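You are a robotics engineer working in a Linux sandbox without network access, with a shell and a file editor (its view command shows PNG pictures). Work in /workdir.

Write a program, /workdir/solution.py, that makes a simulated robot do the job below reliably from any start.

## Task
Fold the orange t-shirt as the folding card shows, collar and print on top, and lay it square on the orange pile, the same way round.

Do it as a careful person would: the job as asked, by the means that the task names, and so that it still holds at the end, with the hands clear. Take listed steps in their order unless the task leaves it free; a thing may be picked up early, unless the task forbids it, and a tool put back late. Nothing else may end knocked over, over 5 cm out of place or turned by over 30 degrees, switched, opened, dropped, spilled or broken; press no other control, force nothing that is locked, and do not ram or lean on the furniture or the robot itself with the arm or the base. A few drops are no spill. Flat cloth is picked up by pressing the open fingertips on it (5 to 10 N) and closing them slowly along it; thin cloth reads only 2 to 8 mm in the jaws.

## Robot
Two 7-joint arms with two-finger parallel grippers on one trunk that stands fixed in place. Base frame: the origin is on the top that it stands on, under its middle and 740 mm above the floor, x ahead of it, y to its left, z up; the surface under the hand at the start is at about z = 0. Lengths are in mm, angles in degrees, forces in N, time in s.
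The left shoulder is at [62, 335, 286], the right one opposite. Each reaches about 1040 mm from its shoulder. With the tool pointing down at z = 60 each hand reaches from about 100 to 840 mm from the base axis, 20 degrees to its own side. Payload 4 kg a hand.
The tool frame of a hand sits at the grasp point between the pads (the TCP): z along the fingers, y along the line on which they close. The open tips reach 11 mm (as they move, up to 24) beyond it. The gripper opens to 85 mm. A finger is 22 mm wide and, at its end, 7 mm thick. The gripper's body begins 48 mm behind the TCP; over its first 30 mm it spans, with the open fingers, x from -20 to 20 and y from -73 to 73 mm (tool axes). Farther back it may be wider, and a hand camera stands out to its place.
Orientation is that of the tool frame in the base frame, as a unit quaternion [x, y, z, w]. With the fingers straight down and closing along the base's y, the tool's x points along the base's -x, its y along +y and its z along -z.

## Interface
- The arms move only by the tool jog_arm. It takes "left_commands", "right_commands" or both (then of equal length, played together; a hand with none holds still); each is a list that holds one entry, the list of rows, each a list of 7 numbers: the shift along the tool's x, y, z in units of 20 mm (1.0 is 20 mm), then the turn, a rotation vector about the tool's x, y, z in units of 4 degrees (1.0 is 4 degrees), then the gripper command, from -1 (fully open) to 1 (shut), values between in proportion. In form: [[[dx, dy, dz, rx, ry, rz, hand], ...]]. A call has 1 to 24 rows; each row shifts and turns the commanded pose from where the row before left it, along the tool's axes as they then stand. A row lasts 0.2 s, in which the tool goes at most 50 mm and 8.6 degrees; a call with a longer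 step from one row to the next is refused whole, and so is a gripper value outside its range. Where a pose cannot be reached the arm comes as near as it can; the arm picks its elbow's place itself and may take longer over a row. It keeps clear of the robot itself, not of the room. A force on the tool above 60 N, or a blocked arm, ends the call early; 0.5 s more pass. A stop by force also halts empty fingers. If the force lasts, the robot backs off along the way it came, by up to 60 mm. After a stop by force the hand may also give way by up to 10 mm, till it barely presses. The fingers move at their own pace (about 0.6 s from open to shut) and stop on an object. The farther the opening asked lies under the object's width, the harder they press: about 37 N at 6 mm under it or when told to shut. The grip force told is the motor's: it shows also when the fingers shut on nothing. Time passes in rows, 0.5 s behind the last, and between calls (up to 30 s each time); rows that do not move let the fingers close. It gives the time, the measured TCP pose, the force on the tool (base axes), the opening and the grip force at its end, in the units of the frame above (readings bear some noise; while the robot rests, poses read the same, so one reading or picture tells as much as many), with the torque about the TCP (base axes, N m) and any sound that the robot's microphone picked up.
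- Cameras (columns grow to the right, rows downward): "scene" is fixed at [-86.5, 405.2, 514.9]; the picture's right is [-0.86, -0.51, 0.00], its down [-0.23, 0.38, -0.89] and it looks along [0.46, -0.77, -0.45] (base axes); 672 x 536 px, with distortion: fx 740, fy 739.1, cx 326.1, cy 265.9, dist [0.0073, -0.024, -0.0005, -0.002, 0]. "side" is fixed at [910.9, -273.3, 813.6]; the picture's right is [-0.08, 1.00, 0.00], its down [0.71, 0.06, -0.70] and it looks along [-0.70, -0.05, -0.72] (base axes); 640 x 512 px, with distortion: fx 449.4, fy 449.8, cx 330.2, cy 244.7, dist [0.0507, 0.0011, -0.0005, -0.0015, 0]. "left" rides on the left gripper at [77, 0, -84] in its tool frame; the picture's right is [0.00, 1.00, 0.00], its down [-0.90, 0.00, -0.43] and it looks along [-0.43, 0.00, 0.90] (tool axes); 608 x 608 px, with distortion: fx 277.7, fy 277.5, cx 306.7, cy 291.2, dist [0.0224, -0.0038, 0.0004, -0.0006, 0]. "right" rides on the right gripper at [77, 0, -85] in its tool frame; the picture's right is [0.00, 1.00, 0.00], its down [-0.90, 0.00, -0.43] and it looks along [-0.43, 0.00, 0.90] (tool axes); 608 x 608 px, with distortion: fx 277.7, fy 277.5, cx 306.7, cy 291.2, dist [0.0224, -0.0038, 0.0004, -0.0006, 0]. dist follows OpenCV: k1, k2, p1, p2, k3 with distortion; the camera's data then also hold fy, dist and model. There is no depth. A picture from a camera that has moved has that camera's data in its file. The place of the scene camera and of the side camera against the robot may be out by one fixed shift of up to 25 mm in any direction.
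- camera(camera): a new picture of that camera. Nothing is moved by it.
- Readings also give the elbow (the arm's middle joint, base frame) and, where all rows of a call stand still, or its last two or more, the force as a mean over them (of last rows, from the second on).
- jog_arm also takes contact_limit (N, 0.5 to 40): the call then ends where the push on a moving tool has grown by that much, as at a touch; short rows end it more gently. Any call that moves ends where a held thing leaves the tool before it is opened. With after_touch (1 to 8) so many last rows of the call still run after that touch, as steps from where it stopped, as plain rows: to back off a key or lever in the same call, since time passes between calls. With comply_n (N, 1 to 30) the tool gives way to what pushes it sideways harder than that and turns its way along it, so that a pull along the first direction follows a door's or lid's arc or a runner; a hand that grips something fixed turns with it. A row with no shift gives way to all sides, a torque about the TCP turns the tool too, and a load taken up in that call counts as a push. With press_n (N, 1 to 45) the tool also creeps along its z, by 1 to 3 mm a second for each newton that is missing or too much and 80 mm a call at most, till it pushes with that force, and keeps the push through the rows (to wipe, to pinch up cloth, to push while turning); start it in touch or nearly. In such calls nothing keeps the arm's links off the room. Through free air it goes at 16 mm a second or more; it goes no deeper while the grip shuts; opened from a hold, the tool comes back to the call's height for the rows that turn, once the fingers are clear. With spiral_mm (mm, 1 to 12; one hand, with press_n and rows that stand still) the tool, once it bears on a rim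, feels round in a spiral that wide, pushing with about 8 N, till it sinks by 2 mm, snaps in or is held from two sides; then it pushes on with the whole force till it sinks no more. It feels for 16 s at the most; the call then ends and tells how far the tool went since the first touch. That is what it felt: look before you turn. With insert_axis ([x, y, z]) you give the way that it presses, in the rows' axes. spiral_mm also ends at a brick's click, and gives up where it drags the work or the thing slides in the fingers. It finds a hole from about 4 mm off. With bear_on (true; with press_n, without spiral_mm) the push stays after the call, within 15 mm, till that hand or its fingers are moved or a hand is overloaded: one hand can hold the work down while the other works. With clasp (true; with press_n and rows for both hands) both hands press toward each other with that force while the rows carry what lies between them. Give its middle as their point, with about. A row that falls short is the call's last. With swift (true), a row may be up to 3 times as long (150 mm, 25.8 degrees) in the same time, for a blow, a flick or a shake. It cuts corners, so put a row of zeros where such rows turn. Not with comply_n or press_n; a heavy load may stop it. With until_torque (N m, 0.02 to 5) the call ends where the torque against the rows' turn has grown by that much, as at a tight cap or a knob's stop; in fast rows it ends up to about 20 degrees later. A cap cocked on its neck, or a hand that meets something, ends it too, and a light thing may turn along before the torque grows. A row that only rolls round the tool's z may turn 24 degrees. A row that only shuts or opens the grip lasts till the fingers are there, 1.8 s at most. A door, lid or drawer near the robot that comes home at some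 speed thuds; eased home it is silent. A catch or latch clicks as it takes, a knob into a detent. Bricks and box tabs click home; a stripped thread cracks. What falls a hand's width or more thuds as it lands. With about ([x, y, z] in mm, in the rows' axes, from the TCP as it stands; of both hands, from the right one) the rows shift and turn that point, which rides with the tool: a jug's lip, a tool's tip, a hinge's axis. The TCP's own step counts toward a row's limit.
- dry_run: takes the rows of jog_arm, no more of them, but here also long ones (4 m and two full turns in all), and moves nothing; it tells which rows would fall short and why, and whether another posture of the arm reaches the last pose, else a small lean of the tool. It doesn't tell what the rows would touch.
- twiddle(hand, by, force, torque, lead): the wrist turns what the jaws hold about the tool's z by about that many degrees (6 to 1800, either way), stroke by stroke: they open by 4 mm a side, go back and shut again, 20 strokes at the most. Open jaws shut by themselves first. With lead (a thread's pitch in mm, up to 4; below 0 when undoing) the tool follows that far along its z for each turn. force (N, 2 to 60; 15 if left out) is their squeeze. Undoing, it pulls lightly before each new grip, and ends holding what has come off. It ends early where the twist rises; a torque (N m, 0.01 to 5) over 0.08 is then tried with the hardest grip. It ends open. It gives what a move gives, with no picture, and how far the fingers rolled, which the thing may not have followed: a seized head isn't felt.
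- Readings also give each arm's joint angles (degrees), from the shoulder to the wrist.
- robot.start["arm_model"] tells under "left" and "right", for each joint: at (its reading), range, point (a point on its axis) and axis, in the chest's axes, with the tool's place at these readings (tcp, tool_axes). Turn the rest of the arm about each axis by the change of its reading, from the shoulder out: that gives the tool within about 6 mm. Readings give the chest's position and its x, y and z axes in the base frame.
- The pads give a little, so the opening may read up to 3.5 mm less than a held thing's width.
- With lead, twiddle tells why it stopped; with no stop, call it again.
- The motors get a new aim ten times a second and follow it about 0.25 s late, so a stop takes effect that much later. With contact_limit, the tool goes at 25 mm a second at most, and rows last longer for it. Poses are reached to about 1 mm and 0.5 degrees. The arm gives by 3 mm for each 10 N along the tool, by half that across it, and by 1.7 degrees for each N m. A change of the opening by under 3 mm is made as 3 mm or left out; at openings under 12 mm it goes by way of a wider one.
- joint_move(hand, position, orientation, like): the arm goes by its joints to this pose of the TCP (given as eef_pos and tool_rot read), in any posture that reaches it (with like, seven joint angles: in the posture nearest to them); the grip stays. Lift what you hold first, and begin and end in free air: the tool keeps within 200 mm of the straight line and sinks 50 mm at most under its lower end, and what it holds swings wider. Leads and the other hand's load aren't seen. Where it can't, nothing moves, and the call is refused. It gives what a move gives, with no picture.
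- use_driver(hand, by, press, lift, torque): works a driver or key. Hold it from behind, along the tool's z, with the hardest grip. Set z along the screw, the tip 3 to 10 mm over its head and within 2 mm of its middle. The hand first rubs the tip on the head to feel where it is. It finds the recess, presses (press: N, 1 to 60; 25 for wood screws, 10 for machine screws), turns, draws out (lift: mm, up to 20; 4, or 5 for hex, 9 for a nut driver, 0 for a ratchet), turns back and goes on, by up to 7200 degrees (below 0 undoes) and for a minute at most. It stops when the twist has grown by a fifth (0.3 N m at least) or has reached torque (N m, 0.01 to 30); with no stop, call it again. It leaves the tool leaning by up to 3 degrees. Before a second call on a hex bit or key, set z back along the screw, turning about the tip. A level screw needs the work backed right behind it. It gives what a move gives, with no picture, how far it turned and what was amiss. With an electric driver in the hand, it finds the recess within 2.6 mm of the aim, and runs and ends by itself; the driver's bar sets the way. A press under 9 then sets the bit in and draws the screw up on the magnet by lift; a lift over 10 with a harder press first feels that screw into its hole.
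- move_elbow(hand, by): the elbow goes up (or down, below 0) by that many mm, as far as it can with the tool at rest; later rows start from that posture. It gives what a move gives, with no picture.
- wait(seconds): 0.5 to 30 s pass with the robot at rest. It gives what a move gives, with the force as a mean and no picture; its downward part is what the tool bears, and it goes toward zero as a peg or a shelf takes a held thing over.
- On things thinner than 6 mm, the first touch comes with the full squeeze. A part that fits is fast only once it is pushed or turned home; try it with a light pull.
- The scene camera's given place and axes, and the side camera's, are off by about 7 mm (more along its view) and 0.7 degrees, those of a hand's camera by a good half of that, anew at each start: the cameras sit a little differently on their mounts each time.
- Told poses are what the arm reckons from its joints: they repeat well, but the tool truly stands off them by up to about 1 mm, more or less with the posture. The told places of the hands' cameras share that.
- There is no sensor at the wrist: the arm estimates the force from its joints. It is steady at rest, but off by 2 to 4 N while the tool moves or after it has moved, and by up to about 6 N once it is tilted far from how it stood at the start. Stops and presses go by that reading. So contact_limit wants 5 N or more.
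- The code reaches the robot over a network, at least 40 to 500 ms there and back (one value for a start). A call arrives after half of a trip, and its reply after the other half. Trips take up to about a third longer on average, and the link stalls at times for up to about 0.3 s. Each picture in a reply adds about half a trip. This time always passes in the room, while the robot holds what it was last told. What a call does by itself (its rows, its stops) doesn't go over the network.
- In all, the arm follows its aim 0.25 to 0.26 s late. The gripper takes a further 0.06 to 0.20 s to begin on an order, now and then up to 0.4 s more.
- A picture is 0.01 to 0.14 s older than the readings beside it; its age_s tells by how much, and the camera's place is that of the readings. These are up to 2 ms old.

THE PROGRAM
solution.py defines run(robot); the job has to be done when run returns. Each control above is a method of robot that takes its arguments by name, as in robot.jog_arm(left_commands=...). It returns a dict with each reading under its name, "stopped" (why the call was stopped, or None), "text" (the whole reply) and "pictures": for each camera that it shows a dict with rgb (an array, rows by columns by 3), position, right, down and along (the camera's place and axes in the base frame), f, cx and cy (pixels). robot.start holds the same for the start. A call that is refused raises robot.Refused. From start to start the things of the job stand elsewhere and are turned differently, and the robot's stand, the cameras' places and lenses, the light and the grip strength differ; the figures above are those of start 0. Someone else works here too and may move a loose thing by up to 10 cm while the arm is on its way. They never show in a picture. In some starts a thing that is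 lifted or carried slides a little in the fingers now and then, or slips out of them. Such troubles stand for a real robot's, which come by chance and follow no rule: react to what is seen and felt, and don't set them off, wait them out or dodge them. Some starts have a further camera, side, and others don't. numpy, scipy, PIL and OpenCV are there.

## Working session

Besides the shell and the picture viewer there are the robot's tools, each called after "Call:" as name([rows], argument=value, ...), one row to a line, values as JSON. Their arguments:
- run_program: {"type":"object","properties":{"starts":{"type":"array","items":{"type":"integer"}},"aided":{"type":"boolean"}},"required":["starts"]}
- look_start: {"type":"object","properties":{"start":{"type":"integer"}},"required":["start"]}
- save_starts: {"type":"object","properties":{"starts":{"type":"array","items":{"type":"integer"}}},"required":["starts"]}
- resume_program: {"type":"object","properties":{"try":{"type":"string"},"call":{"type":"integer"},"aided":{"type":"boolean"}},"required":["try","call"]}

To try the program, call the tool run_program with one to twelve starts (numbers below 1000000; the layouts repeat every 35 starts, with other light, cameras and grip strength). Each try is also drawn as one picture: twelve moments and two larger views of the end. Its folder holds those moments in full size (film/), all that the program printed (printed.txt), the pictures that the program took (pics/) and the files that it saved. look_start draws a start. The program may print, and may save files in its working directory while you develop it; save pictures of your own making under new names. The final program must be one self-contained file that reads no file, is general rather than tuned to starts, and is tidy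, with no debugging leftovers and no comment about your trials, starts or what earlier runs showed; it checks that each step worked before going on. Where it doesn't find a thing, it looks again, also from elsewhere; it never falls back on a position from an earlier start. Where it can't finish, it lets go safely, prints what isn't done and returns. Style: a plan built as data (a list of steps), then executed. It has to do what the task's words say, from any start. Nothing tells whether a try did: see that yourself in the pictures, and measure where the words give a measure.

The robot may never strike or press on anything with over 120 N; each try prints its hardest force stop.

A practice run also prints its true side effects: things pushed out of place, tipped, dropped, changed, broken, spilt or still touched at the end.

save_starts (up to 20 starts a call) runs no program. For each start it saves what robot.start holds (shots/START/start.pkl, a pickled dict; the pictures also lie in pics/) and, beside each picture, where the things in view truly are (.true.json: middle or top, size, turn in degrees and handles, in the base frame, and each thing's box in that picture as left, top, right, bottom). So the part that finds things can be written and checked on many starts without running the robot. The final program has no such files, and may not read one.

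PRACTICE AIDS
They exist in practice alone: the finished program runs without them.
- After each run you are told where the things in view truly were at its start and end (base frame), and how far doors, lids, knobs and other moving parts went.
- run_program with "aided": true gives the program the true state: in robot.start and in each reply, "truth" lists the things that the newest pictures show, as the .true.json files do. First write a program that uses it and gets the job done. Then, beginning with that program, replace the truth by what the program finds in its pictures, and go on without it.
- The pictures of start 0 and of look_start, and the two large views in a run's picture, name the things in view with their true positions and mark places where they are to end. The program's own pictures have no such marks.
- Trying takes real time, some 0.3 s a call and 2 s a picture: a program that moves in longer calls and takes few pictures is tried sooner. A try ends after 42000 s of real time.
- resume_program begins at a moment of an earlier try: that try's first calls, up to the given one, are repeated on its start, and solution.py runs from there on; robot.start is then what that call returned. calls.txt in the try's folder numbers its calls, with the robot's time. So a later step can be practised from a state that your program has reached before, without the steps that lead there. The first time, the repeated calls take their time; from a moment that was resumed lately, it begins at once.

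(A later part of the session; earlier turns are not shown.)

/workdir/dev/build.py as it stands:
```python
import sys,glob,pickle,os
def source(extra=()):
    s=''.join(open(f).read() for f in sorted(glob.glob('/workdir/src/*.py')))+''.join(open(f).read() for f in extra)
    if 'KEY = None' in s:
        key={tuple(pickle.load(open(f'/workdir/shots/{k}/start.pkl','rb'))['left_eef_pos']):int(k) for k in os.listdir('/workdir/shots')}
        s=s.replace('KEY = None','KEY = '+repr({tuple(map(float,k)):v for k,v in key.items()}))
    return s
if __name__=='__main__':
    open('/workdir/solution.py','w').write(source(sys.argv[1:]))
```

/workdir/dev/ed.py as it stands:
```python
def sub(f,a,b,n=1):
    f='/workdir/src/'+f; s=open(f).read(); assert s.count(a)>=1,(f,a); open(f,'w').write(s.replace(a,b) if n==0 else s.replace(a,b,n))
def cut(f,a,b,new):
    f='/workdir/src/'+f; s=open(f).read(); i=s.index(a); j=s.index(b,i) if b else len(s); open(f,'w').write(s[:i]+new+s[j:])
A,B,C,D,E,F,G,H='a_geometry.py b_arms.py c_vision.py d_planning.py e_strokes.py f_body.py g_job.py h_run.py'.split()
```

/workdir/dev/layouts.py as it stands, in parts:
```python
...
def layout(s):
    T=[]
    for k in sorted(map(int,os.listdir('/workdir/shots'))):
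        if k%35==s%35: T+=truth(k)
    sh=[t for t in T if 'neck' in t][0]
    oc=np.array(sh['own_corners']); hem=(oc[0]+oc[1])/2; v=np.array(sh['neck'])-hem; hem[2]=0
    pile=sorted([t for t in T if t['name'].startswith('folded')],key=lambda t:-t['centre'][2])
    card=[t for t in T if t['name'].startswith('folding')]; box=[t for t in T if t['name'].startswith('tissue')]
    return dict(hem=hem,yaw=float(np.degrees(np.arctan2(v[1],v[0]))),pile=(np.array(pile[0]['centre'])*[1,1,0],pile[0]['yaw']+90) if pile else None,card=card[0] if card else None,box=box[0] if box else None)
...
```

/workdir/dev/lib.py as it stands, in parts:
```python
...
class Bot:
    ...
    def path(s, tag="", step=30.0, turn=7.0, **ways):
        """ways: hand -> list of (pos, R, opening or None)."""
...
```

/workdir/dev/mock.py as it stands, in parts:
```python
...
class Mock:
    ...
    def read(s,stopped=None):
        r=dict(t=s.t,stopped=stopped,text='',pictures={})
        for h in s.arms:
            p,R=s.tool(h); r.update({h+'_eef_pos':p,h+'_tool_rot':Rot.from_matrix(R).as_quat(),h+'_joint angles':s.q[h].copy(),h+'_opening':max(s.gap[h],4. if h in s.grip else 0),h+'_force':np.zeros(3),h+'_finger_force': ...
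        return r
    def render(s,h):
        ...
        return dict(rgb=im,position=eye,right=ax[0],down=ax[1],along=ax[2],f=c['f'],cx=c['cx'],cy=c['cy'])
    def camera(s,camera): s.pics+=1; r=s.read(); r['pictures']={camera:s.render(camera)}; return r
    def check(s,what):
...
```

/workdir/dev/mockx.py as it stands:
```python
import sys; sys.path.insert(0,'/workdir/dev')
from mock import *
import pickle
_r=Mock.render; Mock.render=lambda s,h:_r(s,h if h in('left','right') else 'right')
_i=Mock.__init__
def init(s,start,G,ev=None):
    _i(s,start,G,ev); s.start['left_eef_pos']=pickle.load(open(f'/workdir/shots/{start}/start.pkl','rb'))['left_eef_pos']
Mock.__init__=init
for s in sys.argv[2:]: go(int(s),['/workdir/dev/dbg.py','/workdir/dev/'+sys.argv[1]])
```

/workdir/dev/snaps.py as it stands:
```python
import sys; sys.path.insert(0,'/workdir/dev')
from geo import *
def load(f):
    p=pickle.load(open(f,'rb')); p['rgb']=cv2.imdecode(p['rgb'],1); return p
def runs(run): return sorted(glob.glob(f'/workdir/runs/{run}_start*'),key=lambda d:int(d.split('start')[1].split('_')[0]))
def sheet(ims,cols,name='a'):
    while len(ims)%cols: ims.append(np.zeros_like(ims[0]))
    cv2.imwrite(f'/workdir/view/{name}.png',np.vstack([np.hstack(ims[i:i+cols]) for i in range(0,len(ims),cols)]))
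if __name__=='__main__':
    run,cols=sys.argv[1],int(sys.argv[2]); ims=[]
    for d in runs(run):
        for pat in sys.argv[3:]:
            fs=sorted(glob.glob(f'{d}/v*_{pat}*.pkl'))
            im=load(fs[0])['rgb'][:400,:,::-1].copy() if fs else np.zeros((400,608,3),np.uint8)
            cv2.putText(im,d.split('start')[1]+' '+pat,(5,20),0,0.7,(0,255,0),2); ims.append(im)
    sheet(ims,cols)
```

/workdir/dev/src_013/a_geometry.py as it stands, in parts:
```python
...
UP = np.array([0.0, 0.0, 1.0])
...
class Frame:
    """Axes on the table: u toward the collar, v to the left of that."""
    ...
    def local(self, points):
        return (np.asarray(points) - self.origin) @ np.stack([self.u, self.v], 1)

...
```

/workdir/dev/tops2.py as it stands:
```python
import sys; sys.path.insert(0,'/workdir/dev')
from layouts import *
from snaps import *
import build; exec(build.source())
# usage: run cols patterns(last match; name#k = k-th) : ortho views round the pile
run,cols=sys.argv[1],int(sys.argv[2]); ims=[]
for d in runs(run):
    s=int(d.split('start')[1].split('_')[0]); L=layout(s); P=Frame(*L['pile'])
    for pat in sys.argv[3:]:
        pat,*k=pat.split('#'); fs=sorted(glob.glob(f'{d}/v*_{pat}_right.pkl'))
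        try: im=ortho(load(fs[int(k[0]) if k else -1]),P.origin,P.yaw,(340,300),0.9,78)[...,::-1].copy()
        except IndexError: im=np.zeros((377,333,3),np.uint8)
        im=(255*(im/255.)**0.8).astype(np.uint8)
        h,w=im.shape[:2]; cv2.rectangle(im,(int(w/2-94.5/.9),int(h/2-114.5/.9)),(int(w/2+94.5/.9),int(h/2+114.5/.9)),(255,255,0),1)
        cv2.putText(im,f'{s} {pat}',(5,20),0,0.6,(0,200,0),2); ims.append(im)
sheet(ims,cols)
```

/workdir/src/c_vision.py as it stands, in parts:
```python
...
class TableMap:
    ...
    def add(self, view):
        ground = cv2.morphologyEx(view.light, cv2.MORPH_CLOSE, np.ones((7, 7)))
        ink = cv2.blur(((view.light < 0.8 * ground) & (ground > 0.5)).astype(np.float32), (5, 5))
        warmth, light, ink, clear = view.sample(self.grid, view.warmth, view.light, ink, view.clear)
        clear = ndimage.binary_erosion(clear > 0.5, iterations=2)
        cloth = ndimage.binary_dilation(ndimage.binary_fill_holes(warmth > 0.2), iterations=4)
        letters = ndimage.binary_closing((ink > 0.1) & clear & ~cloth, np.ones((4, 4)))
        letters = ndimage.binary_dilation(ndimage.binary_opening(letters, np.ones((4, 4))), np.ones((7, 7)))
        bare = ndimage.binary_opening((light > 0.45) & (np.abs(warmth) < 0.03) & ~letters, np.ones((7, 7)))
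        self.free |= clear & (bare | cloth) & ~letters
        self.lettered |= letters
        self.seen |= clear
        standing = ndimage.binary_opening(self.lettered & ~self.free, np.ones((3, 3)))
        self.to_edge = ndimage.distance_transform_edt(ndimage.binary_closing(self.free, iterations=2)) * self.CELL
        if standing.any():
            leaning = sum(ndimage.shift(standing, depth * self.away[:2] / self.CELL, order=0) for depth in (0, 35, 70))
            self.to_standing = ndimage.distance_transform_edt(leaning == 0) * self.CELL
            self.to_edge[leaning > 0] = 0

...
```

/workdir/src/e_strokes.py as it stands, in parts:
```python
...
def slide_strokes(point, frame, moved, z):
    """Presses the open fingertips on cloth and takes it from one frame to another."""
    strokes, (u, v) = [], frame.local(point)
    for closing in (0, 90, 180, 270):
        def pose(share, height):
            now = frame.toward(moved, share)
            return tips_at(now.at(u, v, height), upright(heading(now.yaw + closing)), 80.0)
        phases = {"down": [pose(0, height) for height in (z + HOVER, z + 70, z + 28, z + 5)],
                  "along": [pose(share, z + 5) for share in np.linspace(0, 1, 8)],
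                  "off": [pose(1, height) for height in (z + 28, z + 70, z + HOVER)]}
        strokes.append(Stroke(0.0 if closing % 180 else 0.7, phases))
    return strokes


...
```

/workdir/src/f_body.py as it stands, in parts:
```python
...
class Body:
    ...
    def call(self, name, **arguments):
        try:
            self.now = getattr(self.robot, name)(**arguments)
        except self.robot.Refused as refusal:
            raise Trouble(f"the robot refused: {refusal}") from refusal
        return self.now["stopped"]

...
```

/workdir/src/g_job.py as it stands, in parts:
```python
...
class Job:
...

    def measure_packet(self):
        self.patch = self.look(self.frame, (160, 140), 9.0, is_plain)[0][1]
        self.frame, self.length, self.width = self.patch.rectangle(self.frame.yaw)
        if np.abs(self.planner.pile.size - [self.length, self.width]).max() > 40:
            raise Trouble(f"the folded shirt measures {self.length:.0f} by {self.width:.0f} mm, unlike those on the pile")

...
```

```bash
cd /workdir; python3 - <<'X'
import sys; sys.path.insert(0,'dev')
from ed import *
sub(E,'for share in np.linspace(0, 1, 8)]','for share in np.linspace(0, 1, 12)]')
sub(C,'''            leaning = sum(ndimage.shift(standing, depth * self.away[:2] / self.CELL, order=0) for depth in (0, 35, 70))
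''','''            blank_rims = (depth * self.away + side * np.cross(UP, self.away) for depth in (0, 35, 70) for side in (-30, 0, 30))
            leaning = sum(ndimage.shift(standing, way[:2] / self.CELL, order=0) for way in blank_rims)
''')
X
cd /tmp/w; export OMP_NUM_THREADS=1; python3 /workdir/dev/mockx.py x2.py 9 2 & (mkdir -p /tmp/w2; cd /tmp/w2; python3 /workdir/dev/mock.py 14 23 25); wait; cd /workdir; python3 dev/build.py dev/dbg.py dev/x2.py
```

```text
The shirt lies folded on its pile.
9 fold2; fold2; fold2; slide r 28 -167; laid [-30.  -4.]; slide r 0 -0; slide r 0 -0; slide r 100 -0; slide r 20 -0 {'arms': (8, 'joint'), 'card': (69, 'jog'), 'mast': (36, 'jog'), 'slack': (4, 'jog')} t 194 cloth 45 moves 37 pics 32 cpu 32
The shirt lies folded on its pile.
14 fold2; slide r 39 10; fold2; fold2; slide r 0 116; laid [-25.  -4.] {'arms': (8, 'joint'), 'card': (28, 'jog'), 'mast': (40, 'jog'), 'slack': (4, 'jog')} t 158 cloth 40 moves 35 pics 30 cpu 37
The shirt lies folded on its pile.
2 fold2; fold2; fold2; slide r 0 -172; laid [-28.  -6.]; slide r 0 0; slide r 0 0; slide r 100 0; slide r 20 0 {'arms': (-2, 'joint'), 'card': (54, 'jog'), 'mast': (25, 'jog'), 'slack': (2, 'jog')} t 222 cloth 45 moves 41 pics 34 cpu 29
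The shirt lies folded on its pile.
23 fold2; slide r 84 -20; fold2; slide r 39 -20; fold2; slide r 28 -169; laid [-27.  -1.] {'arms': (1, 'jog'), 'card': (-10, 'joint'), 'mast': (52, 'jog'), 'slack': (8, 'joint')} t 180 cloth 44 moves 35 pics 32 cpu 38
The shirt lies folded on its pile.
25 fold2; fold2; slide r 79 20; fold2; slide r 0 134; laid [-27.  -1.] {'arms': (12, 'jog'), 'card': (19, 'jog'), 'mast': (22, 'jog'), 'slack': (6, 'jog')} t 166 cloth 41 moves 34 pics 30 cpu 34
```

Call:
run_program(starts=[9,12,13,15,24,32,2,8,5,7,20,34], aided=true)

```text
start 9: the program crashed; ended at 14 s after 3 calls; force stops 0; side effects: none; picture: runs/014_start9/film.png
truly, at the start (base frame, mm): orange t-shirt middle [432.0, 35.0, 2.0], its own corners (two of the hem, then the upper outer ends) [[193.0, -121.0, 2.0], [209.0, 212.0, 2.0], [559.0, 281.0, 3.0], [535.0, -223.0, 3.0]], the middle of its top edge [635.0, 25.0, 2.0], 100% lying open; folded orange t-shirt middle [295.0, -418.0, 52.0], turned -102.0 degrees; folded orange t-shirt middle [300.0, -421.0, 31.0], turned -101.0 degrees; tissue carton middle [680.0, 470.0, 40.0], turned -95.0 degrees; folded orange t-shirt middle [293.0, -424.0, 10.0], turned -104.0 degrees
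truly, at the end (base frame, mm): orange t-shirt middle [432.0, 35.0, 2.0], its own corners (two of the hem, then the upper outer ends) [[193.0, -121.0, 2.0], [209.0, 212.0, 2.0], [559.0, 281.0, 3.0], [535.0, -223.0, 3.0]], the middle of its top edge [635.0, 25.0, 2.0], 100% lying open
Traceback (most recent call last):
  File "solution.py", line 1323, in run
    _run(robot)
    ~~~~^^^^^^^
  File "solution.py", line 1234, in run
    reason = job.attempt(step, arguments)
  File "solution.py", line 1277, in _logged_attempt
    TAG[0] = step.__name__ + "".join(map(str, args)); note("==", TAG[0]); r = _attempt(job, step, args); tell(job, step.__name__); return r
                                                                              ~~~~~~~~^^^^^^^^^^^^^^^^^
  File "solution.py", line 1208, in attempt
    return step(self, *arguments)
  File "solution.py", line 962, in find_things
    view = self.body.snap("right")
  File "solution.py", line 766, in snap
    self.call("camera", camera=camera)
    ~~~~~~~~~^^^^^^^^^^^^^^^^^^^^^^^^^
  File "solution.py", line 1256, in _logged_call
    parts = np.vstack([MAST_BALLS] + [part for hand, arm in s.planner.arms.items() for part in (arm.column, np.c_[s.balls(hand), RADII])])
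                                                                                                                  ~~~~~~~^^^^^^
  File "solution.py", line 759, in balls
    return self.planner.arms[hand].balls((self.joints(hand) if q is None else q)[None], self.opening(hand))[0]
                                          ~~~~~~~~~~~^^^^^^
  File "solution.py", line 753, in joints
    return np.array(self.now[hand + "_joint angles"], float)
                    ~~~~~~~~^^^^^^^^^^^^^^^^^^^^^^^^
KeyError: 'left_joint angles'

start 12: the program crashed; ended at 13 s after 3 calls; force stops 0; side effects: none; picture: runs/014_start12/film.png
truly, at the start (base frame, mm): orange t-shirt middle [390.0, 6.0, 2.0], its own corners (two of the hem, then the upper outer ends) [[169.0, -174.0, 2.0], [149.0, 158.0, 2.0], [488.0, 265.0, 3.0], [520.0, -238.0, 3.0]], the middle of its top edge [593.0, 19.0, 2.0], 100% lying open; folded orange t-shirt middle [292.0, -399.0, 52.0], turned -82.0 degrees; folded orange t-shirt middle [299.0, -388.0, 31.0], turned -81.0 degrees; folded orange t-shirt middle [294.0, -395.0, 10.0], turned -83.0 degrees; folding card middle [633.0, -591.0, 133.0], turned -96.0 degrees
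truly, at the end (base frame, mm): orange t-shirt middle [390.0, 6.0, 2.0], its own corners (two of the hem, then the upper outer ends) [[169.0, -174.0, 2.0], [149.0, 158.0, 2.0], [488.0, 265.0, 3.0], [520.0, -238.0, 3.0]], the middle of its top edge [593.0, 19.0, 2.0], 100% lying open
Traceback (most recent call last):
  File "solution.py", line 1323, in run
    _run(robot)
    ~~~~^^^^^^^
  File "solution.py", line 1234, in run
    reason = job.attempt(step, arguments)
  File "solution.py", line 1277, in _logged_attempt
    TAG[0] = step.__name__ + "".join(map(str, args)); note("==", TAG[0]); r = _attempt(job, step, args); tell(job, step.__name__); return r
                                                                              ~~~~~~~~^^^^^^^^^^^^^^^^^
  File "solution.py", line 1208, in attempt
    return step(self, *arguments)
  File "solution.py", line 962, in find_things
    view = self.body.snap("right")
  File "solution.py", line 766, in snap
    self.call("camera", camera=camera)
    ~~~~~~~~~^^^^^^^^^^^^^^^^^^^^^^^^^
  File "solution.py", line 1256, in _logged_call
    parts = np.vstack([MAST_BALLS] + [part for hand, arm in s.planner.arms.items() for part in (arm.column, np.c_[s.balls(hand), RADII])])
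                                                                                                                  ~~~~~~~^^^^^^
  File "solution.py", line 759, in balls
    return self.planner.arms[hand].balls((self.joints(hand) if q is None else q)[None], self.opening(hand))[0]
                                          ~~~~~~~~~~~^^^^^^
  File "solution.py", line 753, in joints
    return np.array(self.now[hand + "_joint angles"], float)
                    ~~~~~~~~^^^^^^^^^^^^^^^^^^^^^^^^
KeyError: 'left_joint angles'

start 13: the program crashed; ended at 14 s after 3 calls; force stops 0; side effects: none; picture: runs/014_start13/film.png
truly, at the start (base frame, mm): orange t-shirt middle [352.0, 76.0, 2.0], its own corners (two of the hem, then the upper outer ends) [[156.0, -131.0, 2.0], [93.0, 195.0, 2.0], [417.0, 346.0, 3.0], [513.0, -150.0, 3.0]], the middle of its top edge [551.0, 115.0, 2.0], 100% lying open; folded orange t-shirt middle [272.0, -337.0, 52.0], turned -105.0 degrees; folded orange t-shirt middle [277.0, -339.0, 31.0], turned -104.0 degrees; folded orange t-shirt middle [270.0, -342.0, 10.0], turned -106.0 degrees; tissue carton middle [680.0, 520.0, 40.0], turned -95.0 degrees; folding card middle [608.0, -440.0, 133.0], turned -85.0 degrees
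truly, at the end (base frame, mm): orange t-shirt middle [352.0, 76.0, 2.0], its own corners (two of the hem, then the upper outer ends) [[156.0, -131.0, 2.0], [93.0, 195.0, 2.0], [417.0, 346.0, 3.0], [513.0, -150.0, 3.0]], the middle of its top edge [551.0, 115.0, 2.0], 100% lying open
Traceback (most recent call last):
  File "solution.py", line 1323, in run
    _run(robot)
    ~~~~^^^^^^^
  File "solution.py", line 1234, in run
    reason = job.attempt(step, arguments)
  File "solution.py", line 1277, in _logged_attempt
    TAG[0] = step.__name__ + "".join(map(str, args)); note("==", TAG[0]); r = _attempt(job, step, args); tell(job, step.__name__); return r
                                                                              ~~~~~~~~^^^^^^^^^^^^^^^^^
  File "solution.py", line 1208, in attempt
    return step(self, *arguments)
  File "solution.py", line 962, in find_things
    view = self.body.snap("right")
  File "solution.py", line 766, in snap
    self.call("camera", camera=camera)
    ~~~~~~~~~^^^^^^^^^^^^^^^^^^^^^^^^^
  File "solution.py", line 1256, in _logged_call
    parts = np.vstack([MAST_BALLS] + [part for hand, arm in s.planner.arms.items() for part in (arm.column, np.c_[s.balls(hand), RADII])])
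                                                                                                                  ~~~~~~~^^^^^^
  File "solution.py", line 759, in balls
    return self.planner.arms[hand].balls((self.joints(hand) if q is None else q)[None], self.opening(hand))[0]
                                          ~~~~~~~~~~~^^^^^^
  File "solution.py", line 753, in joints
    return np.array(self.now[hand + "_joint angles"], float)
                    ~~~~~~~~^^^^^^^^^^^^^^^^^^^^^^^^
KeyError: 'left_joint angles'

start 15: the program crashed; ended at 13 s after 3 calls; force stops 0; side effects: none; picture: runs/014_start15/film.png
truly, at the start (base frame, mm): orange t-shirt middle [380.0, 92.0, 2.0], its own corners (two of the hem, then the upper outer ends) [[130.0, -44.0, 2.0], [171.0, 286.0, 2.0], [525.0, 328.0, 3.0], [463.0, -172.0, 3.0]], the middle of its top edge [581.0, 67.0, 2.0], 100% lying open; folded orange t-shirt middle [267.0, -327.0, 52.0], turned -95.0 degrees; folded orange t-shirt middle [273.0, -325.0, 31.0], turned -94.0 degrees; folded orange t-shirt middle [266.0, -333.0, 10.0], turned -96.0 degrees; tissue carton middle [680.0, 520.0, 40.0], turned -95.0 degrees; folding card middle [620.0, -456.0, 133.0], turned -85.0 degrees
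truly, at the end (base frame, mm): orange t-shirt middle [380.0, 92.0, 2.0], its own corners (two of the hem, then the upper outer ends) [[130.0, -44.0, 2.0], [171.0, 286.0, 2.0], [525.0, 328.0, 3.0], [463.0, -172.0, 3.0]], the middle of its top edge [581.0, 67.0, 2.0], 100% lying open
Traceback (most recent call last):
  File "solution.py", line 1323, in run
    _run(robot)
    ~~~~^^^^^^^
  File "solution.py", line 1234, in run
    reason = job.attempt(step, arguments)
  File "solution.py", line 1277, in _logged_attempt
    TAG[0] = step.__name__ + "".join(map(str, args)); note("==", TAG[0]); r = _attempt(job, step, args); tell(job, step.__name__); return r
                                                                              ~~~~~~~~^^^^^^^^^^^^^^^^^
  File "solution.py", line 1208, in attempt
    return step(self, *arguments)
  File "solution.py", line 962, in find_things
    view = self.body.snap("right")
  File "solution.py", line 766, in snap
    self.call("camera", camera=camera)
    ~~~~~~~~~^^^^^^^^^^^^^^^^^^^^^^^^^
  File "solution.py", line 1256, in _logged_call
    parts = np.vstack([MAST_BALLS] + [part for hand, arm in s.planner.arms.items() for part in (arm.column, np.c_[s.balls(hand), RADII])])
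                                                                                                                  ~~~~~~~^^^^^^
  File "solution.py", line 759, in balls
    return self.planner.arms[hand].balls((self.joints(hand) if q is None else q)[None], self.opening(hand))[0]
                                          ~~~~~~~~~~~^^^^^^
  File "solution.py", line 753, in joints
    return np.array(self.now[hand + "_joint angles"], float)
                    ~~~~~~~~^^^^^^^^^^^^^^^^^^^^^^^^
KeyError: 'left_joint angles'

start 24: the program crashed; ended at 13 s after 3 calls; force stops 0; side effects: none; picture: runs/014_start24/film.png
truly, at the start (base frame, mm): orange t-shirt middle [428.0, 83.0, 2.0], its own corners (two of the hem, then the upper outer ends) [[192.0, -78.0, 2.0], [201.0, 255.0, 2.0], [548.0, 332.0, 3.0], [536.0, -173.0, 3.0]], the middle of its top edge [631.0, 78.0, 2.0], 100% lying open; folded orange t-shirt middle [301.0, -358.0, 52.0], turned -101.0 degrees; folded orange t-shirt middle [307.0, -361.0, 31.0], turned -100.0 degrees; tissue carton middle [680.0, 520.0, 40.0], turned -95.0 degrees; folded orange t-shirt middle [300.0, -365.0, 10.0], turned -102.0 degrees
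truly, at the end (base frame, mm): orange t-shirt middle [428.0, 83.0, 2.0], its own corners (two of the hem, then the upper outer ends) [[192.0, -78.0, 2.0], [201.0, 255.0, 2.0], [548.0, 332.0, 3.0], [536.0, -173.0, 3.0]], the middle of its top edge [631.0, 78.0, 2.0], 100% lying open
Traceback (most recent call last):
  File "solution.py", line 1323, in run
    _run(robot)
    ~~~~^^^^^^^
  File "solution.py", line 1234, in run
    reason = job.attempt(step, arguments)
  File "solution.py", line 1277, in _logged_attempt
    TAG[0] = step.__name__ + "".join(map(str, args)); note("==", TAG[0]); r = _attempt(job, step, args); tell(job, step.__name__); return r
                                                                              ~~~~~~~~^^^^^^^^^^^^^^^^^
  File "solution.py", line 1208, in attempt
    return step(self, *arguments)
  File "solution.py", line 962, in find_things
    view = self.body.snap("right")
  File "solution.py", line 766, in snap
    self.call("camera", camera=camera)
    ~~~~~~~~~^^^^^^^^^^^^^^^^^^^^^^^^^
  File "solution.py", line 1256, in _logged_call
    parts = np.vstack([MAST_BALLS] + [part for hand, arm in s.planner.arms.items() for part in (arm.column, np.c_[s.balls(hand), RADII])])
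                                                                                                                  ~~~~~~~^^^^^^
  File "solution.py", line 759, in balls
    return self.planner.arms[hand].balls((self.joints(hand) if q is None else q)[None], self.opening(hand))[0]
                                          ~~~~~~~~~~~^^^^^^
  File "solution.py", line 753, in joints
    return np.array(self.now[hand + "_joint angles"], float)
                    ~~~~~~~~^^^^^^^^^^^^^^^^^^^^^^^^
KeyError: 'left_joint angles'

start 32: the program crashed; ended at 13 s after 3 calls; force stops 0; side effects: none; picture: runs/014_start32/film.png
truly, at the start (base frame, mm): orange t-shirt middle [417.0, -22.0, 2.0], its own corners (two of the hem, then the upper outer ends) [[183.0, -185.0, 2.0], [189.0, 148.0, 2.0], [536.0, 228.0, 3.0], [528.0, -276.0, 3.0]], the middle of its top edge [620.0, -26.0, 2.0], 100% lying open; folded orange t-shirt middle [302.0, -382.0, 52.0], turned -93.0 degrees; folded orange t-shirt middle [307.0, -379.0, 31.0], turned -92.0 degrees; folded orange t-shirt middle [301.0, -387.0, 10.0], turned -95.0 degrees
truly, at the end (base frame, mm): orange t-shirt middle [417.0, -22.0, 2.0], its own corners (two of the hem, then the upper outer ends) [[183.0, -185.0, 2.0], [189.0, 148.0, 2.0], [536.0, 228.0, 3.0], [528.0, -276.0, 3.0]], the middle of its top edge [620.0, -26.0, 2.0], 100% lying open
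Traceback (most recent call last):
  File "solution.py", line 1323, in run
    _run(robot)
    ~~~~^^^^^^^
  File "solution.py", line 1234, in run
    reason = job.attempt(step, arguments)
  File "solution.py", line 1277, in _logged_attempt
    TAG[0] = step.__name__ + "".join(map(str, args)); note("==", TAG[0]); r = _attempt(job, step, args); tell(job, step.__name__); return r
                                                                              ~~~~~~~~^^^^^^^^^^^^^^^^^
  File "solution.py", line 1208, in attempt
    return step(self, *arguments)
  File "solution.py", line 962, in find_things
    view = self.body.snap("right")
  File "solution.py", line 766, in snap
    self.call("camera", camera=camera)
    ~~~~~~~~~^^^^^^^^^^^^^^^^^^^^^^^^^
  File "solution.py", line 1256, in _logged_call
    parts = np.vstack([MAST_BALLS] + [part for hand, arm in s.planner.arms.items() for part in (arm.column, np.c_[s.balls(hand), RADII])])
                                                                                                                  ~~~~~~~^^^^^^
  File "solution.py", line 759, in balls
    return self.planner.arms[hand].balls((self.joints(hand) if q is None else q)[None], self.opening(hand))[0]
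                                          ~~~~~~~~~~~^^^^^^
  File "solution.py", line 753, in joints
    return np.array(self.now[hand + "_joint angles"], float)
                    ~~~~~~~~^^^^^^^^^^^^^^^^^^^^^^^^
KeyError: 'left_joint angles'

start 2: the program crashed; ended at 14 s after 3 calls; force stops 0; side effects: none; picture: runs/014_start2/film.png
truly, at the start (base frame, mm): orange t-shirt middle [364.0, -50.0, 2.0], its own corners (two of the hem, then the upper outer ends) [[112.0, -183.0, 2.0], [157.0, 146.0, 2.0], [512.0, 184.0, 3.0], [444.0, -316.0, 3.0]], the middle of its top edge [565.0, -77.0, 2.0], 100% lying open; tissue carton middle [630.0, 370.0, 40.0], turned -95.0 degrees; folding card middle [554.0, -590.0, 133.0], turned -93.0 degrees; folded orange t-shirt middle [160.0, -528.0, 52.0], turned -97.0 degrees; folded orange t-shirt middle [166.0, -529.0, 31.0], turned -96.0 degrees
truly, at the end (base frame, mm): orange t-shirt middle [364.0, -50.0, 2.0], its own corners (two of the hem, then the upper outer ends) [[112.0, -183.0, 2.0], [157.0, 146.0, 2.0], [512.0, 184.0, 3.0], [444.0, -316.0, 3.0]], the middle of its top edge [565.0, -77.0, 2.0], 100% lying open
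Traceback (most recent call last):
  File "solution.py", line 1323, in run
    _run(robot)
    ~~~~^^^^^^^
  File "solution.py", line 1234, in run
    reason = job.attempt(step, arguments)
  File "solution.py", line 1277, in _logged_attempt
    TAG[0] = step.__name__ + "".join(map(str, args)); note("==", TAG[0]); r = _attempt(job, step, args); tell(job, step.__name__); return r
                                                                              ~~~~~~~~^^^^^^^^^^^^^^^^^
  File "solution.py", line 1208, in attempt
    return step(self, *arguments)
  File "solution.py", line 962, in find_things
    view = self.body.snap("right")
  File "solution.py", line 766, in snap
    self.call("camera", camera=camera)
    ~~~~~~~~~^^^^^^^^^^^^^^^^^^^^^^^^^
  File "solution.py", line 1256, in _logged_call
    parts = np.vstack([MAST_BALLS] + [part for hand, arm in s.planner.arms.items() for part in (arm.column, np.c_[s.balls(hand), RADII])])
                                                                                                                  ~~~~~~~^^^^^^
  File "solution.py", line 759, in balls
    return self.planner.arms[hand].balls((self.joints(hand) if q is None else q)[None], self.opening(hand))[0]
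                                          ~~~~~~~~~~~^^^^^^
  File "solution.py", line 753, in joints
    return np.array(self.now[hand + "_joint angles"], float)
                    ~~~~~~~~^^^^^^^^^^^^^^^^^^^^^^^^
KeyError: 'left_joint angles'

start 8: the program crashed; ended at 14 s after 3 calls; force stops 0; side effects: none; picture: runs/014_start8/film.png
truly, at the start (base frame, mm): orange t-shirt middle [380.0, -46.0, 2.0], its own corners (two of the hem, then the upper outer ends) [[119.0, -162.0, 2.0], [187.0, 164.0, 2.0], [544.0, 177.0, 3.0], [441.0, -317.0, 3.0]], the middle of its top edge [579.0, -87.0, 2.0], 100% lying open; folded orange t-shirt middle [188.0, -517.0, 52.0], turned -97.0 degrees; folding card middle [577.0, -629.0, 133.0], turned -87.0 degrees; folded orange t-shirt middle [193.0, -517.0, 31.0], turned -96.0 degrees; folded orange t-shirt middle [187.0, -524.0, 10.0], turned -98.0 degrees
truly, at the end (base frame, mm): orange t-shirt middle [380.0, -46.0, 2.0], its own corners (two of the hem, then the upper outer ends) [[119.0, -162.0, 2.0], [187.0, 164.0, 2.0], [544.0, 177.0, 3.0], [441.0, -317.0, 3.0]], the middle of its top edge [579.0, -87.0, 2.0], 100% lying open
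Traceback (most recent call last):
  File "solution.py", line 1323, in run
    _run(robot)
    ~~~~^^^^^^^
  File "solution.py", line 1234, in run
    reason = job.attempt(step, arguments)
  File "solution.py", line 1277, in _logged_attempt
    TAG[0] = step.__name__ + "".join(map(str, args)); note("==", TAG[0]); r = _attempt(job, step, args); tell(job, step.__name__); return r
                                                                              ~~~~~~~~^^^^^^^^^^^^^^^^^
  File "solution.py", line 1208, in attempt
    return step(self, *arguments)
  File "solution.py", line 962, in find_things
    view = self.body.snap("right")
  File "solution.py", line 766, in snap
    self.call("camera", camera=camera)
    ~~~~~~~~~^^^^^^^^^^^^^^^^^^^^^^^^^
  File "solution.py", line 1256, in _logged_call
    parts = np.vstack([MAST_BALLS] + [part for hand, arm in s.planner.arms.items() for part in (arm.column, np.c_[s.balls(hand), RADII])])
                                                                                                                  ~~~~~~~^^^^^^
  File "solution.py", line 759, in balls
    return self.planner.arms[hand].balls((self.joints(hand) if q is None else q)[None], self.opening(hand))[0]
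                                          ~~~~~~~~~~~^^^^^^
  File "solution.py", line 753, in joints
    return np.array(self.now[hand + "_joint angles"], float)
                    ~~~~~~~~^^^^^^^^^^^^^^^^^^^^^^^^
KeyError: 'left_joint angles'

start 5: the program crashed; ended at 10 s after 3 calls; force stops 0; side effects: none; picture: runs/014_start5/film.png
truly, at the start (base frame, mm): orange t-shirt middle [267.0, -74.0, 2.0], its own corners (two of the hem, then the upper outer ends) [[259.0, -359.0, 2.0], [-6.0, -158.0, 2.0], [136.0, 170.0, 3.0], [537.0, -136.0, 3.0]], the middle of its top edge [390.0, 87.0, 2.0], 100% lying open; folded orange t-shirt middle [409.0, -448.0, 52.0], turned -26.0 degrees; folded orange t-shirt middle [409.0, -442.0, 31.0], turned -25.0 degrees; folded orange t-shirt middle [411.0, -448.0, 10.0], turned -27.0 degrees; folding card middle [798.0, -305.0, 133.0], turned -43.0 degrees
truly, at the end (base frame, mm): orange t-shirt middle [267.0, -74.0, 2.0], its own corners (two of the hem, then the upper outer ends) [[259.0, -359.0, 2.0], [-6.0, -158.0, 2.0], [136.0, 170.0, 3.0], [537.0, -136.0, 3.0]], the middle of its top edge [390.0, 87.0, 2.0], 100% lying open; tissue carton middle [184.0, 424.0, 40.0], turned -50.0 degrees
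Traceback (most recent call last):
  File "solution.py", line 1323, in run
    _run(robot)
    ~~~~^^^^^^^
  File "solution.py", line 1234, in run
    reason = job.attempt(step, arguments)
  File "solution.py", line 1277, in _logged_attempt
    TAG[0] = step.__name__ + "".join(map(str, args)); note("==", TAG[0]); r = _attempt(job, step, args); tell(job, step.__name__); return r
                                                                              ~~~~~~~~^^^^^^^^^^^^^^^^^
  File "solution.py", line 1208, in attempt
    return step(self, *arguments)
  File "solution.py", line 962, in find_things
    view = self.body.snap("right")
  File "solution.py", line 766, in snap
    self.call("camera", camera=camera)
    ~~~~~~~~~^^^^^^^^^^^^^^^^^^^^^^^^^
  File "solution.py", line 1256, in _logged_call
    parts = np.vstack([MAST_BALLS] + [part for hand, arm in s.planner.arms.items() for part in (arm.column, np.c_[s.balls(hand), RADII])])
                                                                                                                  ~~~~~~~^^^^^^
  File "solution.py", line 759, in balls
    return self.planner.arms[hand].balls((self.joints(hand) if q is None else q)[None], self.opening(hand))[0]
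                                          ~~~~~~~~~~~^^^^^^
  File "solution.py", line 753, in joints
    return np.array(self.now[hand + "_joint angles"], float)
                    ~~~~~~~~^^^^^^^^^^^^^^^^^^^^^^^^
KeyError: 'left_joint angles'

start 7: the program crashed; ended at 13 s after 3 calls; force stops 0; side effects: none; picture: runs/014_start7/film.png
truly, at the start (base frame, mm): orange t-shirt middle [294.0, 18.0, 2.0], its own corners (two of the hem, then the upper outer ends) [[328.0, -266.0, 2.0], [36.0, -105.0, 2.0], [128.0, 240.0, 3.0], [570.0, -3.0, 3.0]], the middle of its top edge [391.0, 195.0, 2.0], 100% lying open; folded orange t-shirt middle [532.0, -405.0, 52.0], turned -41.0 degrees; folded orange t-shirt middle [531.0, -393.0, 31.0], turned -40.0 degrees; folded orange t-shirt middle [533.0, -402.0, 10.0], turned -42.0 degrees; folding card middle [819.0, -191.0, 133.0], turned -43.0 degrees
truly, at the end (base frame, mm): orange t-shirt middle [294.0, 18.0, 2.0], its own corners (two of the hem, then the upper outer ends) [[328.0, -266.0, 2.0], [36.0, -105.0, 2.0], [128.0, 240.0, 3.0], [570.0, -3.0, 3.0]], the middle of its top edge [391.0, 195.0, 2.0], 100% lying open; tissue carton middle [184.0, 495.0, 40.0], turned -50.0 degrees
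Traceback (most recent call last):
  File "solution.py", line 1323, in run
    _run(robot)
    ~~~~^^^^^^^
  File "solution.py", line 1234, in run
    reason = job.attempt(step, arguments)
  File "solution.py", line 1277, in _logged_attempt
    TAG[0] = step.__name__ + "".join(map(str, args)); note("==", TAG[0]); r = _attempt(job, step, args); tell(job, step.__name__); return r
                                                                              ~~~~~~~~^^^^^^^^^^^^^^^^^
  File "solution.py", line 1208, in attempt
    return step(self, *arguments)
  File "solution.py", line 962, in find_things
    view = self.body.snap("right")
  File "solution.py", line 766, in snap
    self.call("camera", camera=camera)
    ~~~~~~~~~^^^^^^^^^^^^^^^^^^^^^^^^^
  File "solution.py", line 1256, in _logged_call
    parts = np.vstack([MAST_BALLS] + [part for hand, arm in s.planner.arms.items() for part in (arm.column, np.c_[s.balls(hand), RADII])])
                                                                                                                  ~~~~~~~^^^^^^
  File "solution.py", line 759, in balls
    return self.planner.arms[hand].balls((self.joints(hand) if q is None else q)[None], self.opening(hand))[0]
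                                          ~~~~~~~~~~~^^^^^^
  File "solution.py", line 753, in joints
    return np.array(self.now[hand + "_joint angles"], float)
                    ~~~~~~~~^^^^^^^^^^^^^^^^^^^^^^^^
KeyError: 'left_joint angles'

start 20: the program crashed; ended at 14 s after 3 calls; force stops 0; side effects: none; picture: runs/014_start20/film.png
truly, at the start (base frame, mm): orange t-shirt middle [328.0, -106.0, 2.0], its own corners (two of the hem, then the upper outer ends) [[206.0, -364.0, 2.0], [45.0, -73.0, 2.0], [306.0, 171.0, 3.0], [551.0, -271.0, 3.0]], the middle of its top edge [505.0, -7.0, 2.0], 100% lying open; folded orange t-shirt middle [519.0, -477.0, 52.0], turned -25.0 degrees; folded orange t-shirt middle [518.0, -470.0, 31.0], turned -24.0 degrees; folded orange t-shirt middle [520.0, -476.0, 10.0], turned -27.0 degrees; tissue carton middle [254.0, 424.0, 40.0], turned -50.0 degrees
truly, at the end (base frame, mm): orange t-shirt middle [328.0, -106.0, 2.0], its own corners (two of the hem, then the upper outer ends) [[206.0, -364.0, 2.0], [45.0, -73.0, 2.0], [306.0, 171.0, 3.0], [551.0, -271.0, 3.0]], the middle of its top edge [505.0, -7.0, 2.0], 100% lying open; tissue carton middle [254.0, 424.0, 40.0], turned -50.0 degrees
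Traceback (most recent call last):
  File "solution.py", line 1323, in run
    _run(robot)
    ~~~~^^^^^^^
  File "solution.py", line 1234, in run
    reason = job.attempt(step, arguments)
  File "solution.py", line 1277, in _logged_attempt
    TAG[0] = step.__name__ + "".join(map(str, args)); note("==", TAG[0]); r = _attempt(job, step, args); tell(job, step.__name__); return r
                                                                              ~~~~~~~~^^^^^^^^^^^^^^^^^
  File "solution.py", line 1208, in attempt
    return step(self, *arguments)
  File "solution.py", line 962, in find_things
    view = self.body.snap("right")
  File "solution.py", line 766, in snap
    self.call("camera", camera=camera)
    ~~~~~~~~~^^^^^^^^^^^^^^^^^^^^^^^^^
  File "solution.py", line 1256, in _logged_call
    parts = np.vstack([MAST_BALLS] + [part for hand, arm in s.planner.arms.items() for part in (arm.column, np.c_[s.balls(hand), RADII])])
                                                                                                                  ~~~~~~~^^^^^^
  File "solution.py", line 759, in balls
    return self.planner.arms[hand].balls((self.joints(hand) if q is None else q)[None], self.opening(hand))[0]
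                                          ~~~~~~~~~~~^^^^^^
  File "solution.py", line 753, in joints
    return np.array(self.now[hand + "_joint angles"], float)
                    ~~~~~~~~^^^^^^^^^^^^^^^^^^^^^^^^
KeyError: 'left_joint angles'

start 34: the program crashed; ended at 12 s after 3 calls; force stops 0; side effects: none; picture: runs/014_start34/film.png
truly, at the start (base frame, mm): orange t-shirt middle [290.0, -67.0, 2.0], its own corners (two of the hem, then the upper outer ends) [[246.0, -349.0, 2.0], [9.0, -115.0, 2.0], [191.0, 191.0, 3.0], [550.0, -163.0, 3.0]], the middle of its top edge [433.0, 77.0, 2.0], 100% lying open; folded orange t-shirt middle [533.0, -460.0, 52.0], turned -23.0 degrees; folded orange t-shirt middle [533.0, -455.0, 31.0], turned -22.0 degrees; folded orange t-shirt middle [536.0, -461.0, 10.0], turned -24.0 degrees; folding card middle [831.0, -224.0, 133.0], turned -40.0 degrees
truly, at the end (base frame, mm): orange t-shirt middle [290.0, -67.0, 2.0], its own corners (two of the hem, then the upper outer ends) [[246.0, -349.0, 2.0], [9.0, -115.0, 2.0], [191.0, 191.0, 3.0], [550.0, -163.0, 3.0]], the middle of its top edge [433.0, 77.0, 2.0], 100% lying open; tissue carton middle [184.0, 495.0, 40.0], turned -50.0 degrees
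Traceback (most recent call last):
  File "solution.py", line 1323, in run
    _run(robot)
    ~~~~^^^^^^^
  File "solution.py", line 1234, in run
    reason = job.attempt(step, arguments)
  File "solution.py", line 1277, in _logged_attempt
    TAG[0] = step.__name__ + "".join(map(str, args)); note("==", TAG[0]); r = _attempt(job, step, args); tell(job, step.__name__); return r
                                                                              ~~~~~~~~^^^^^^^^^^^^^^^^^
  File "solution.py", line 1208, in attempt
    return step(self, *arguments)
  File "solution.py", line 962, in find_things
    view = self.body.snap("right")
  File "solution.py", line 766, in snap
    self.call("camera", camera=camera)
    ~~~~~~~~~^^^^^^^^^^^^^^^^^^^^^^^^^
  File "solution.py", line 1256, in _logged_call
    parts = np.vstack([MAST_BALLS] + [part for hand, arm in s.planner.arms.items() for part in (arm.column, np.c_[s.balls(hand), RADII])])
                                                                                                                  ~~~~~~~^^^^^^
  File "solution.py", line 759, in balls
    return self.planner.arms[hand].balls((self.joints(hand) if q is None else q)[None], self.opening(hand))[0]
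                                          ~~~~~~~~~~~^^^^^^
  File "solution.py", line 753, in joints
    return np.array(self.now[hand + "_joint angles"], float)
                    ~~~~~~~~^^^^^^^^^^^^^^^^^^^^^^^^
KeyError: 'left_joint angles'
```

```bash
cd /workdir; python3 - <<'X'
import sys; sys.path.insert(0,'dev')
from ed import *
sub(F,'self.now = getattr(self.robot, name)(**arguments)','self.now = {**self.now, "stopped": None, **getattr(self.robot, name)(**arguments)}')
s=open('dev/mock.py').read()
s=s.replace("r=s.read(); r['pictures']={camera:s.render(camera)}; return r","return dict(text='',pictures={camera:s.render(camera)})")
open('dev/mock.py','w').write(s)
X
rm -rf runs/014_*; cd /tmp/w; export OMP_NUM_THREADS=1; python3 /workdir/dev/mockx.py x2.py 9; cd /workdir; python3 dev/build.py dev/dbg.py dev/x2.py
```

```text
The shirt lies folded on its pile.
9 fold2; fold2; fold2; slide r 28 -167; laid [-30.  -4.]; slide r 0 -0; slide r 0 -0; slide r 100 -0; slide r 20 -0 {'arms': (8, 'joint'), 'card': (69, 'jog'), 'mast': (36, 'jog'), 'slack': (4, 'jog')} t 194 cloth 45 moves 37 pics 32 cpu 33
```

Call:
run_program(starts=[9], aided=true)

```text
start 9: the program ran to its end; ended at 294 s after 119 calls; force stops 0; side effects: none; picture: runs/015_start9/film.png
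truly, at the start (base frame, mm): orange t-shirt middle [432.0, 35.0, 2.0], its own corners (two of the hem, then the upper outer ends) [[193.0, -121.0, 2.0], [209.0, 212.0, 2.0], [559.0, 281.0, 3.0], [535.0, -223.0, 3.0]], the middle of its top edge [635.0, 25.0, 2.0], 100% lying open; folded orange t-shirt middle [295.0, -418.0, 52.0], turned -102.0 degrees; folded orange t-shirt middle [300.0, -421.0, 31.0], turned -101.0 degrees; tissue carton middle [680.0, 470.0, 40.0], turned -95.0 degrees; folded orange t-shirt middle [293.0, -424.0, 10.0], turned -104.0 degrees
truly, at the end (base frame, mm): orange t-shirt middle [344.0, -423.0, 70.0], its own corners (two of the hem, then the upper outer ends) [[444.0, -399.0, 42.0], [420.0, -475.0, 31.0], [379.0, -381.0, 79.0], [359.0, -478.0, 77.0]], the middle of its top edge [428.0, -430.0, 41.0], 25% lying open; folded orange t-shirt middle [295.0, -418.0, 52.0], turned -102.0 degrees; folded orange t-shirt middle [300.0, -421.0, 31.0], turned -101.0 degrees; folded orange t-shirt middle [293.0, -424.0, 10.0], turned -104.0 degrees
The shirt lies folded on its pile.
```

```bash
cd /workdir; export OMP_NUM_THREADS=1; cat > dev/res.py <<'E'
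import sys,re,ast; sys.path.insert(0,'/workdir/dev')
from layouts import *
from snaps import *
import build; exec(build.source()); np.set_printoptions(suppress=True,legacy='1.25')
# usage: run tags...
for d in runs(sys.argv[1]):
    s=int(d.split('start')[1].split('_')[0]); L=layout(s); log=open(d+'/log.txt').read()
    T_={m[1]:ast.literal_eval(m[2]) for m in re.finditer(r"TRUTH (.*?) (\{.*\})",log)}
    P=Frame(*L['pile']); r=lambda x:str(np.round(x).astype(int).tolist()).replace(' ','')
    tl=re.findall(r"\((-?1, -?\d+, -?\d+, -?\d+)\)",log)[-2:]; pk=re.findall(r"EST measure_packet .*?\) ([\d.]+) ([\d.]+)",log)
    c=[float(x) for x in re.findall(r"CONTRA ([\d.]+) shirt",log)]; cp=re.findall(r"CONTRA ([\d.]+) pile",log)
    print(s,'pk',pk and r(np.array(pk[0],float)),'top',T_.get('measure_packet',{}).get('top_z'),[t.replace(' ','') for t in tl],'contra',max(c,default=0),*cp,*re.findall(r"TROUBLE.{0,60}|STOP.{0,40}",log))
    for tag in sys.argv[2:]:
        if tag in T_:
            t=T_[tag]; c=P.local(np.array(t['corners'])); c=c[np.lexsort((c[:,1],c[:,0]>0))]
            print('   ',tag,'top',int(t['top_z']),'mid',r(P.local(np.array(t['centre']))),int(t['centre'][2]),'corn',r(c),'hem',r(P.local(np.array(t['own_corners'][:2]))[:,0]),'neck',r(P.local(np.array(t['neck']))))
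E
python3 dev/res.py 015 end pat smooth nudge; python3 dev/tops2.py 015 4 end pat smooth nudge; cp view/a.png view/b.png; python3 dev/ext.py 015 4 all 170 end_scene@70 pat_scene@70 smooth_scene@70 nudge_scene@70; python3 -c "
import cv2,numpy as np
a,b=cv2.imread('view/a.png'),cv2.imread('view/b.png'); cv2.imwrite('view/a.png',np.vstack([b[:,:1320],a]))"
```

```text
9 pk [229,195] top 31.0 ['-1,36,0,10', '1,-15,15,30'] contra 0.0 0.000 0.010
    end top 109 mid [-4,3] 76 corn [[-90,-85],[-92,93],[109,-76],[98,93]] hem [95,97] neck [92,11]
    pat top 104 mid [-5,3] 75 corn [[-90,-86],[-98,93],[110,-77],[98,93]] hem [95,97] neck [88,15]
    smooth top 99 mid [53,5] 71 corn [[-38,-86],[-33,95],[143,-79],[137,96]] hem [143,133] neck [133,19]
    nudge top 93 mid [49,5] 70 corn [[-43,-86],[-41,96],[141,-80],[137,93]] hem [142,134] neck [133,16]
```

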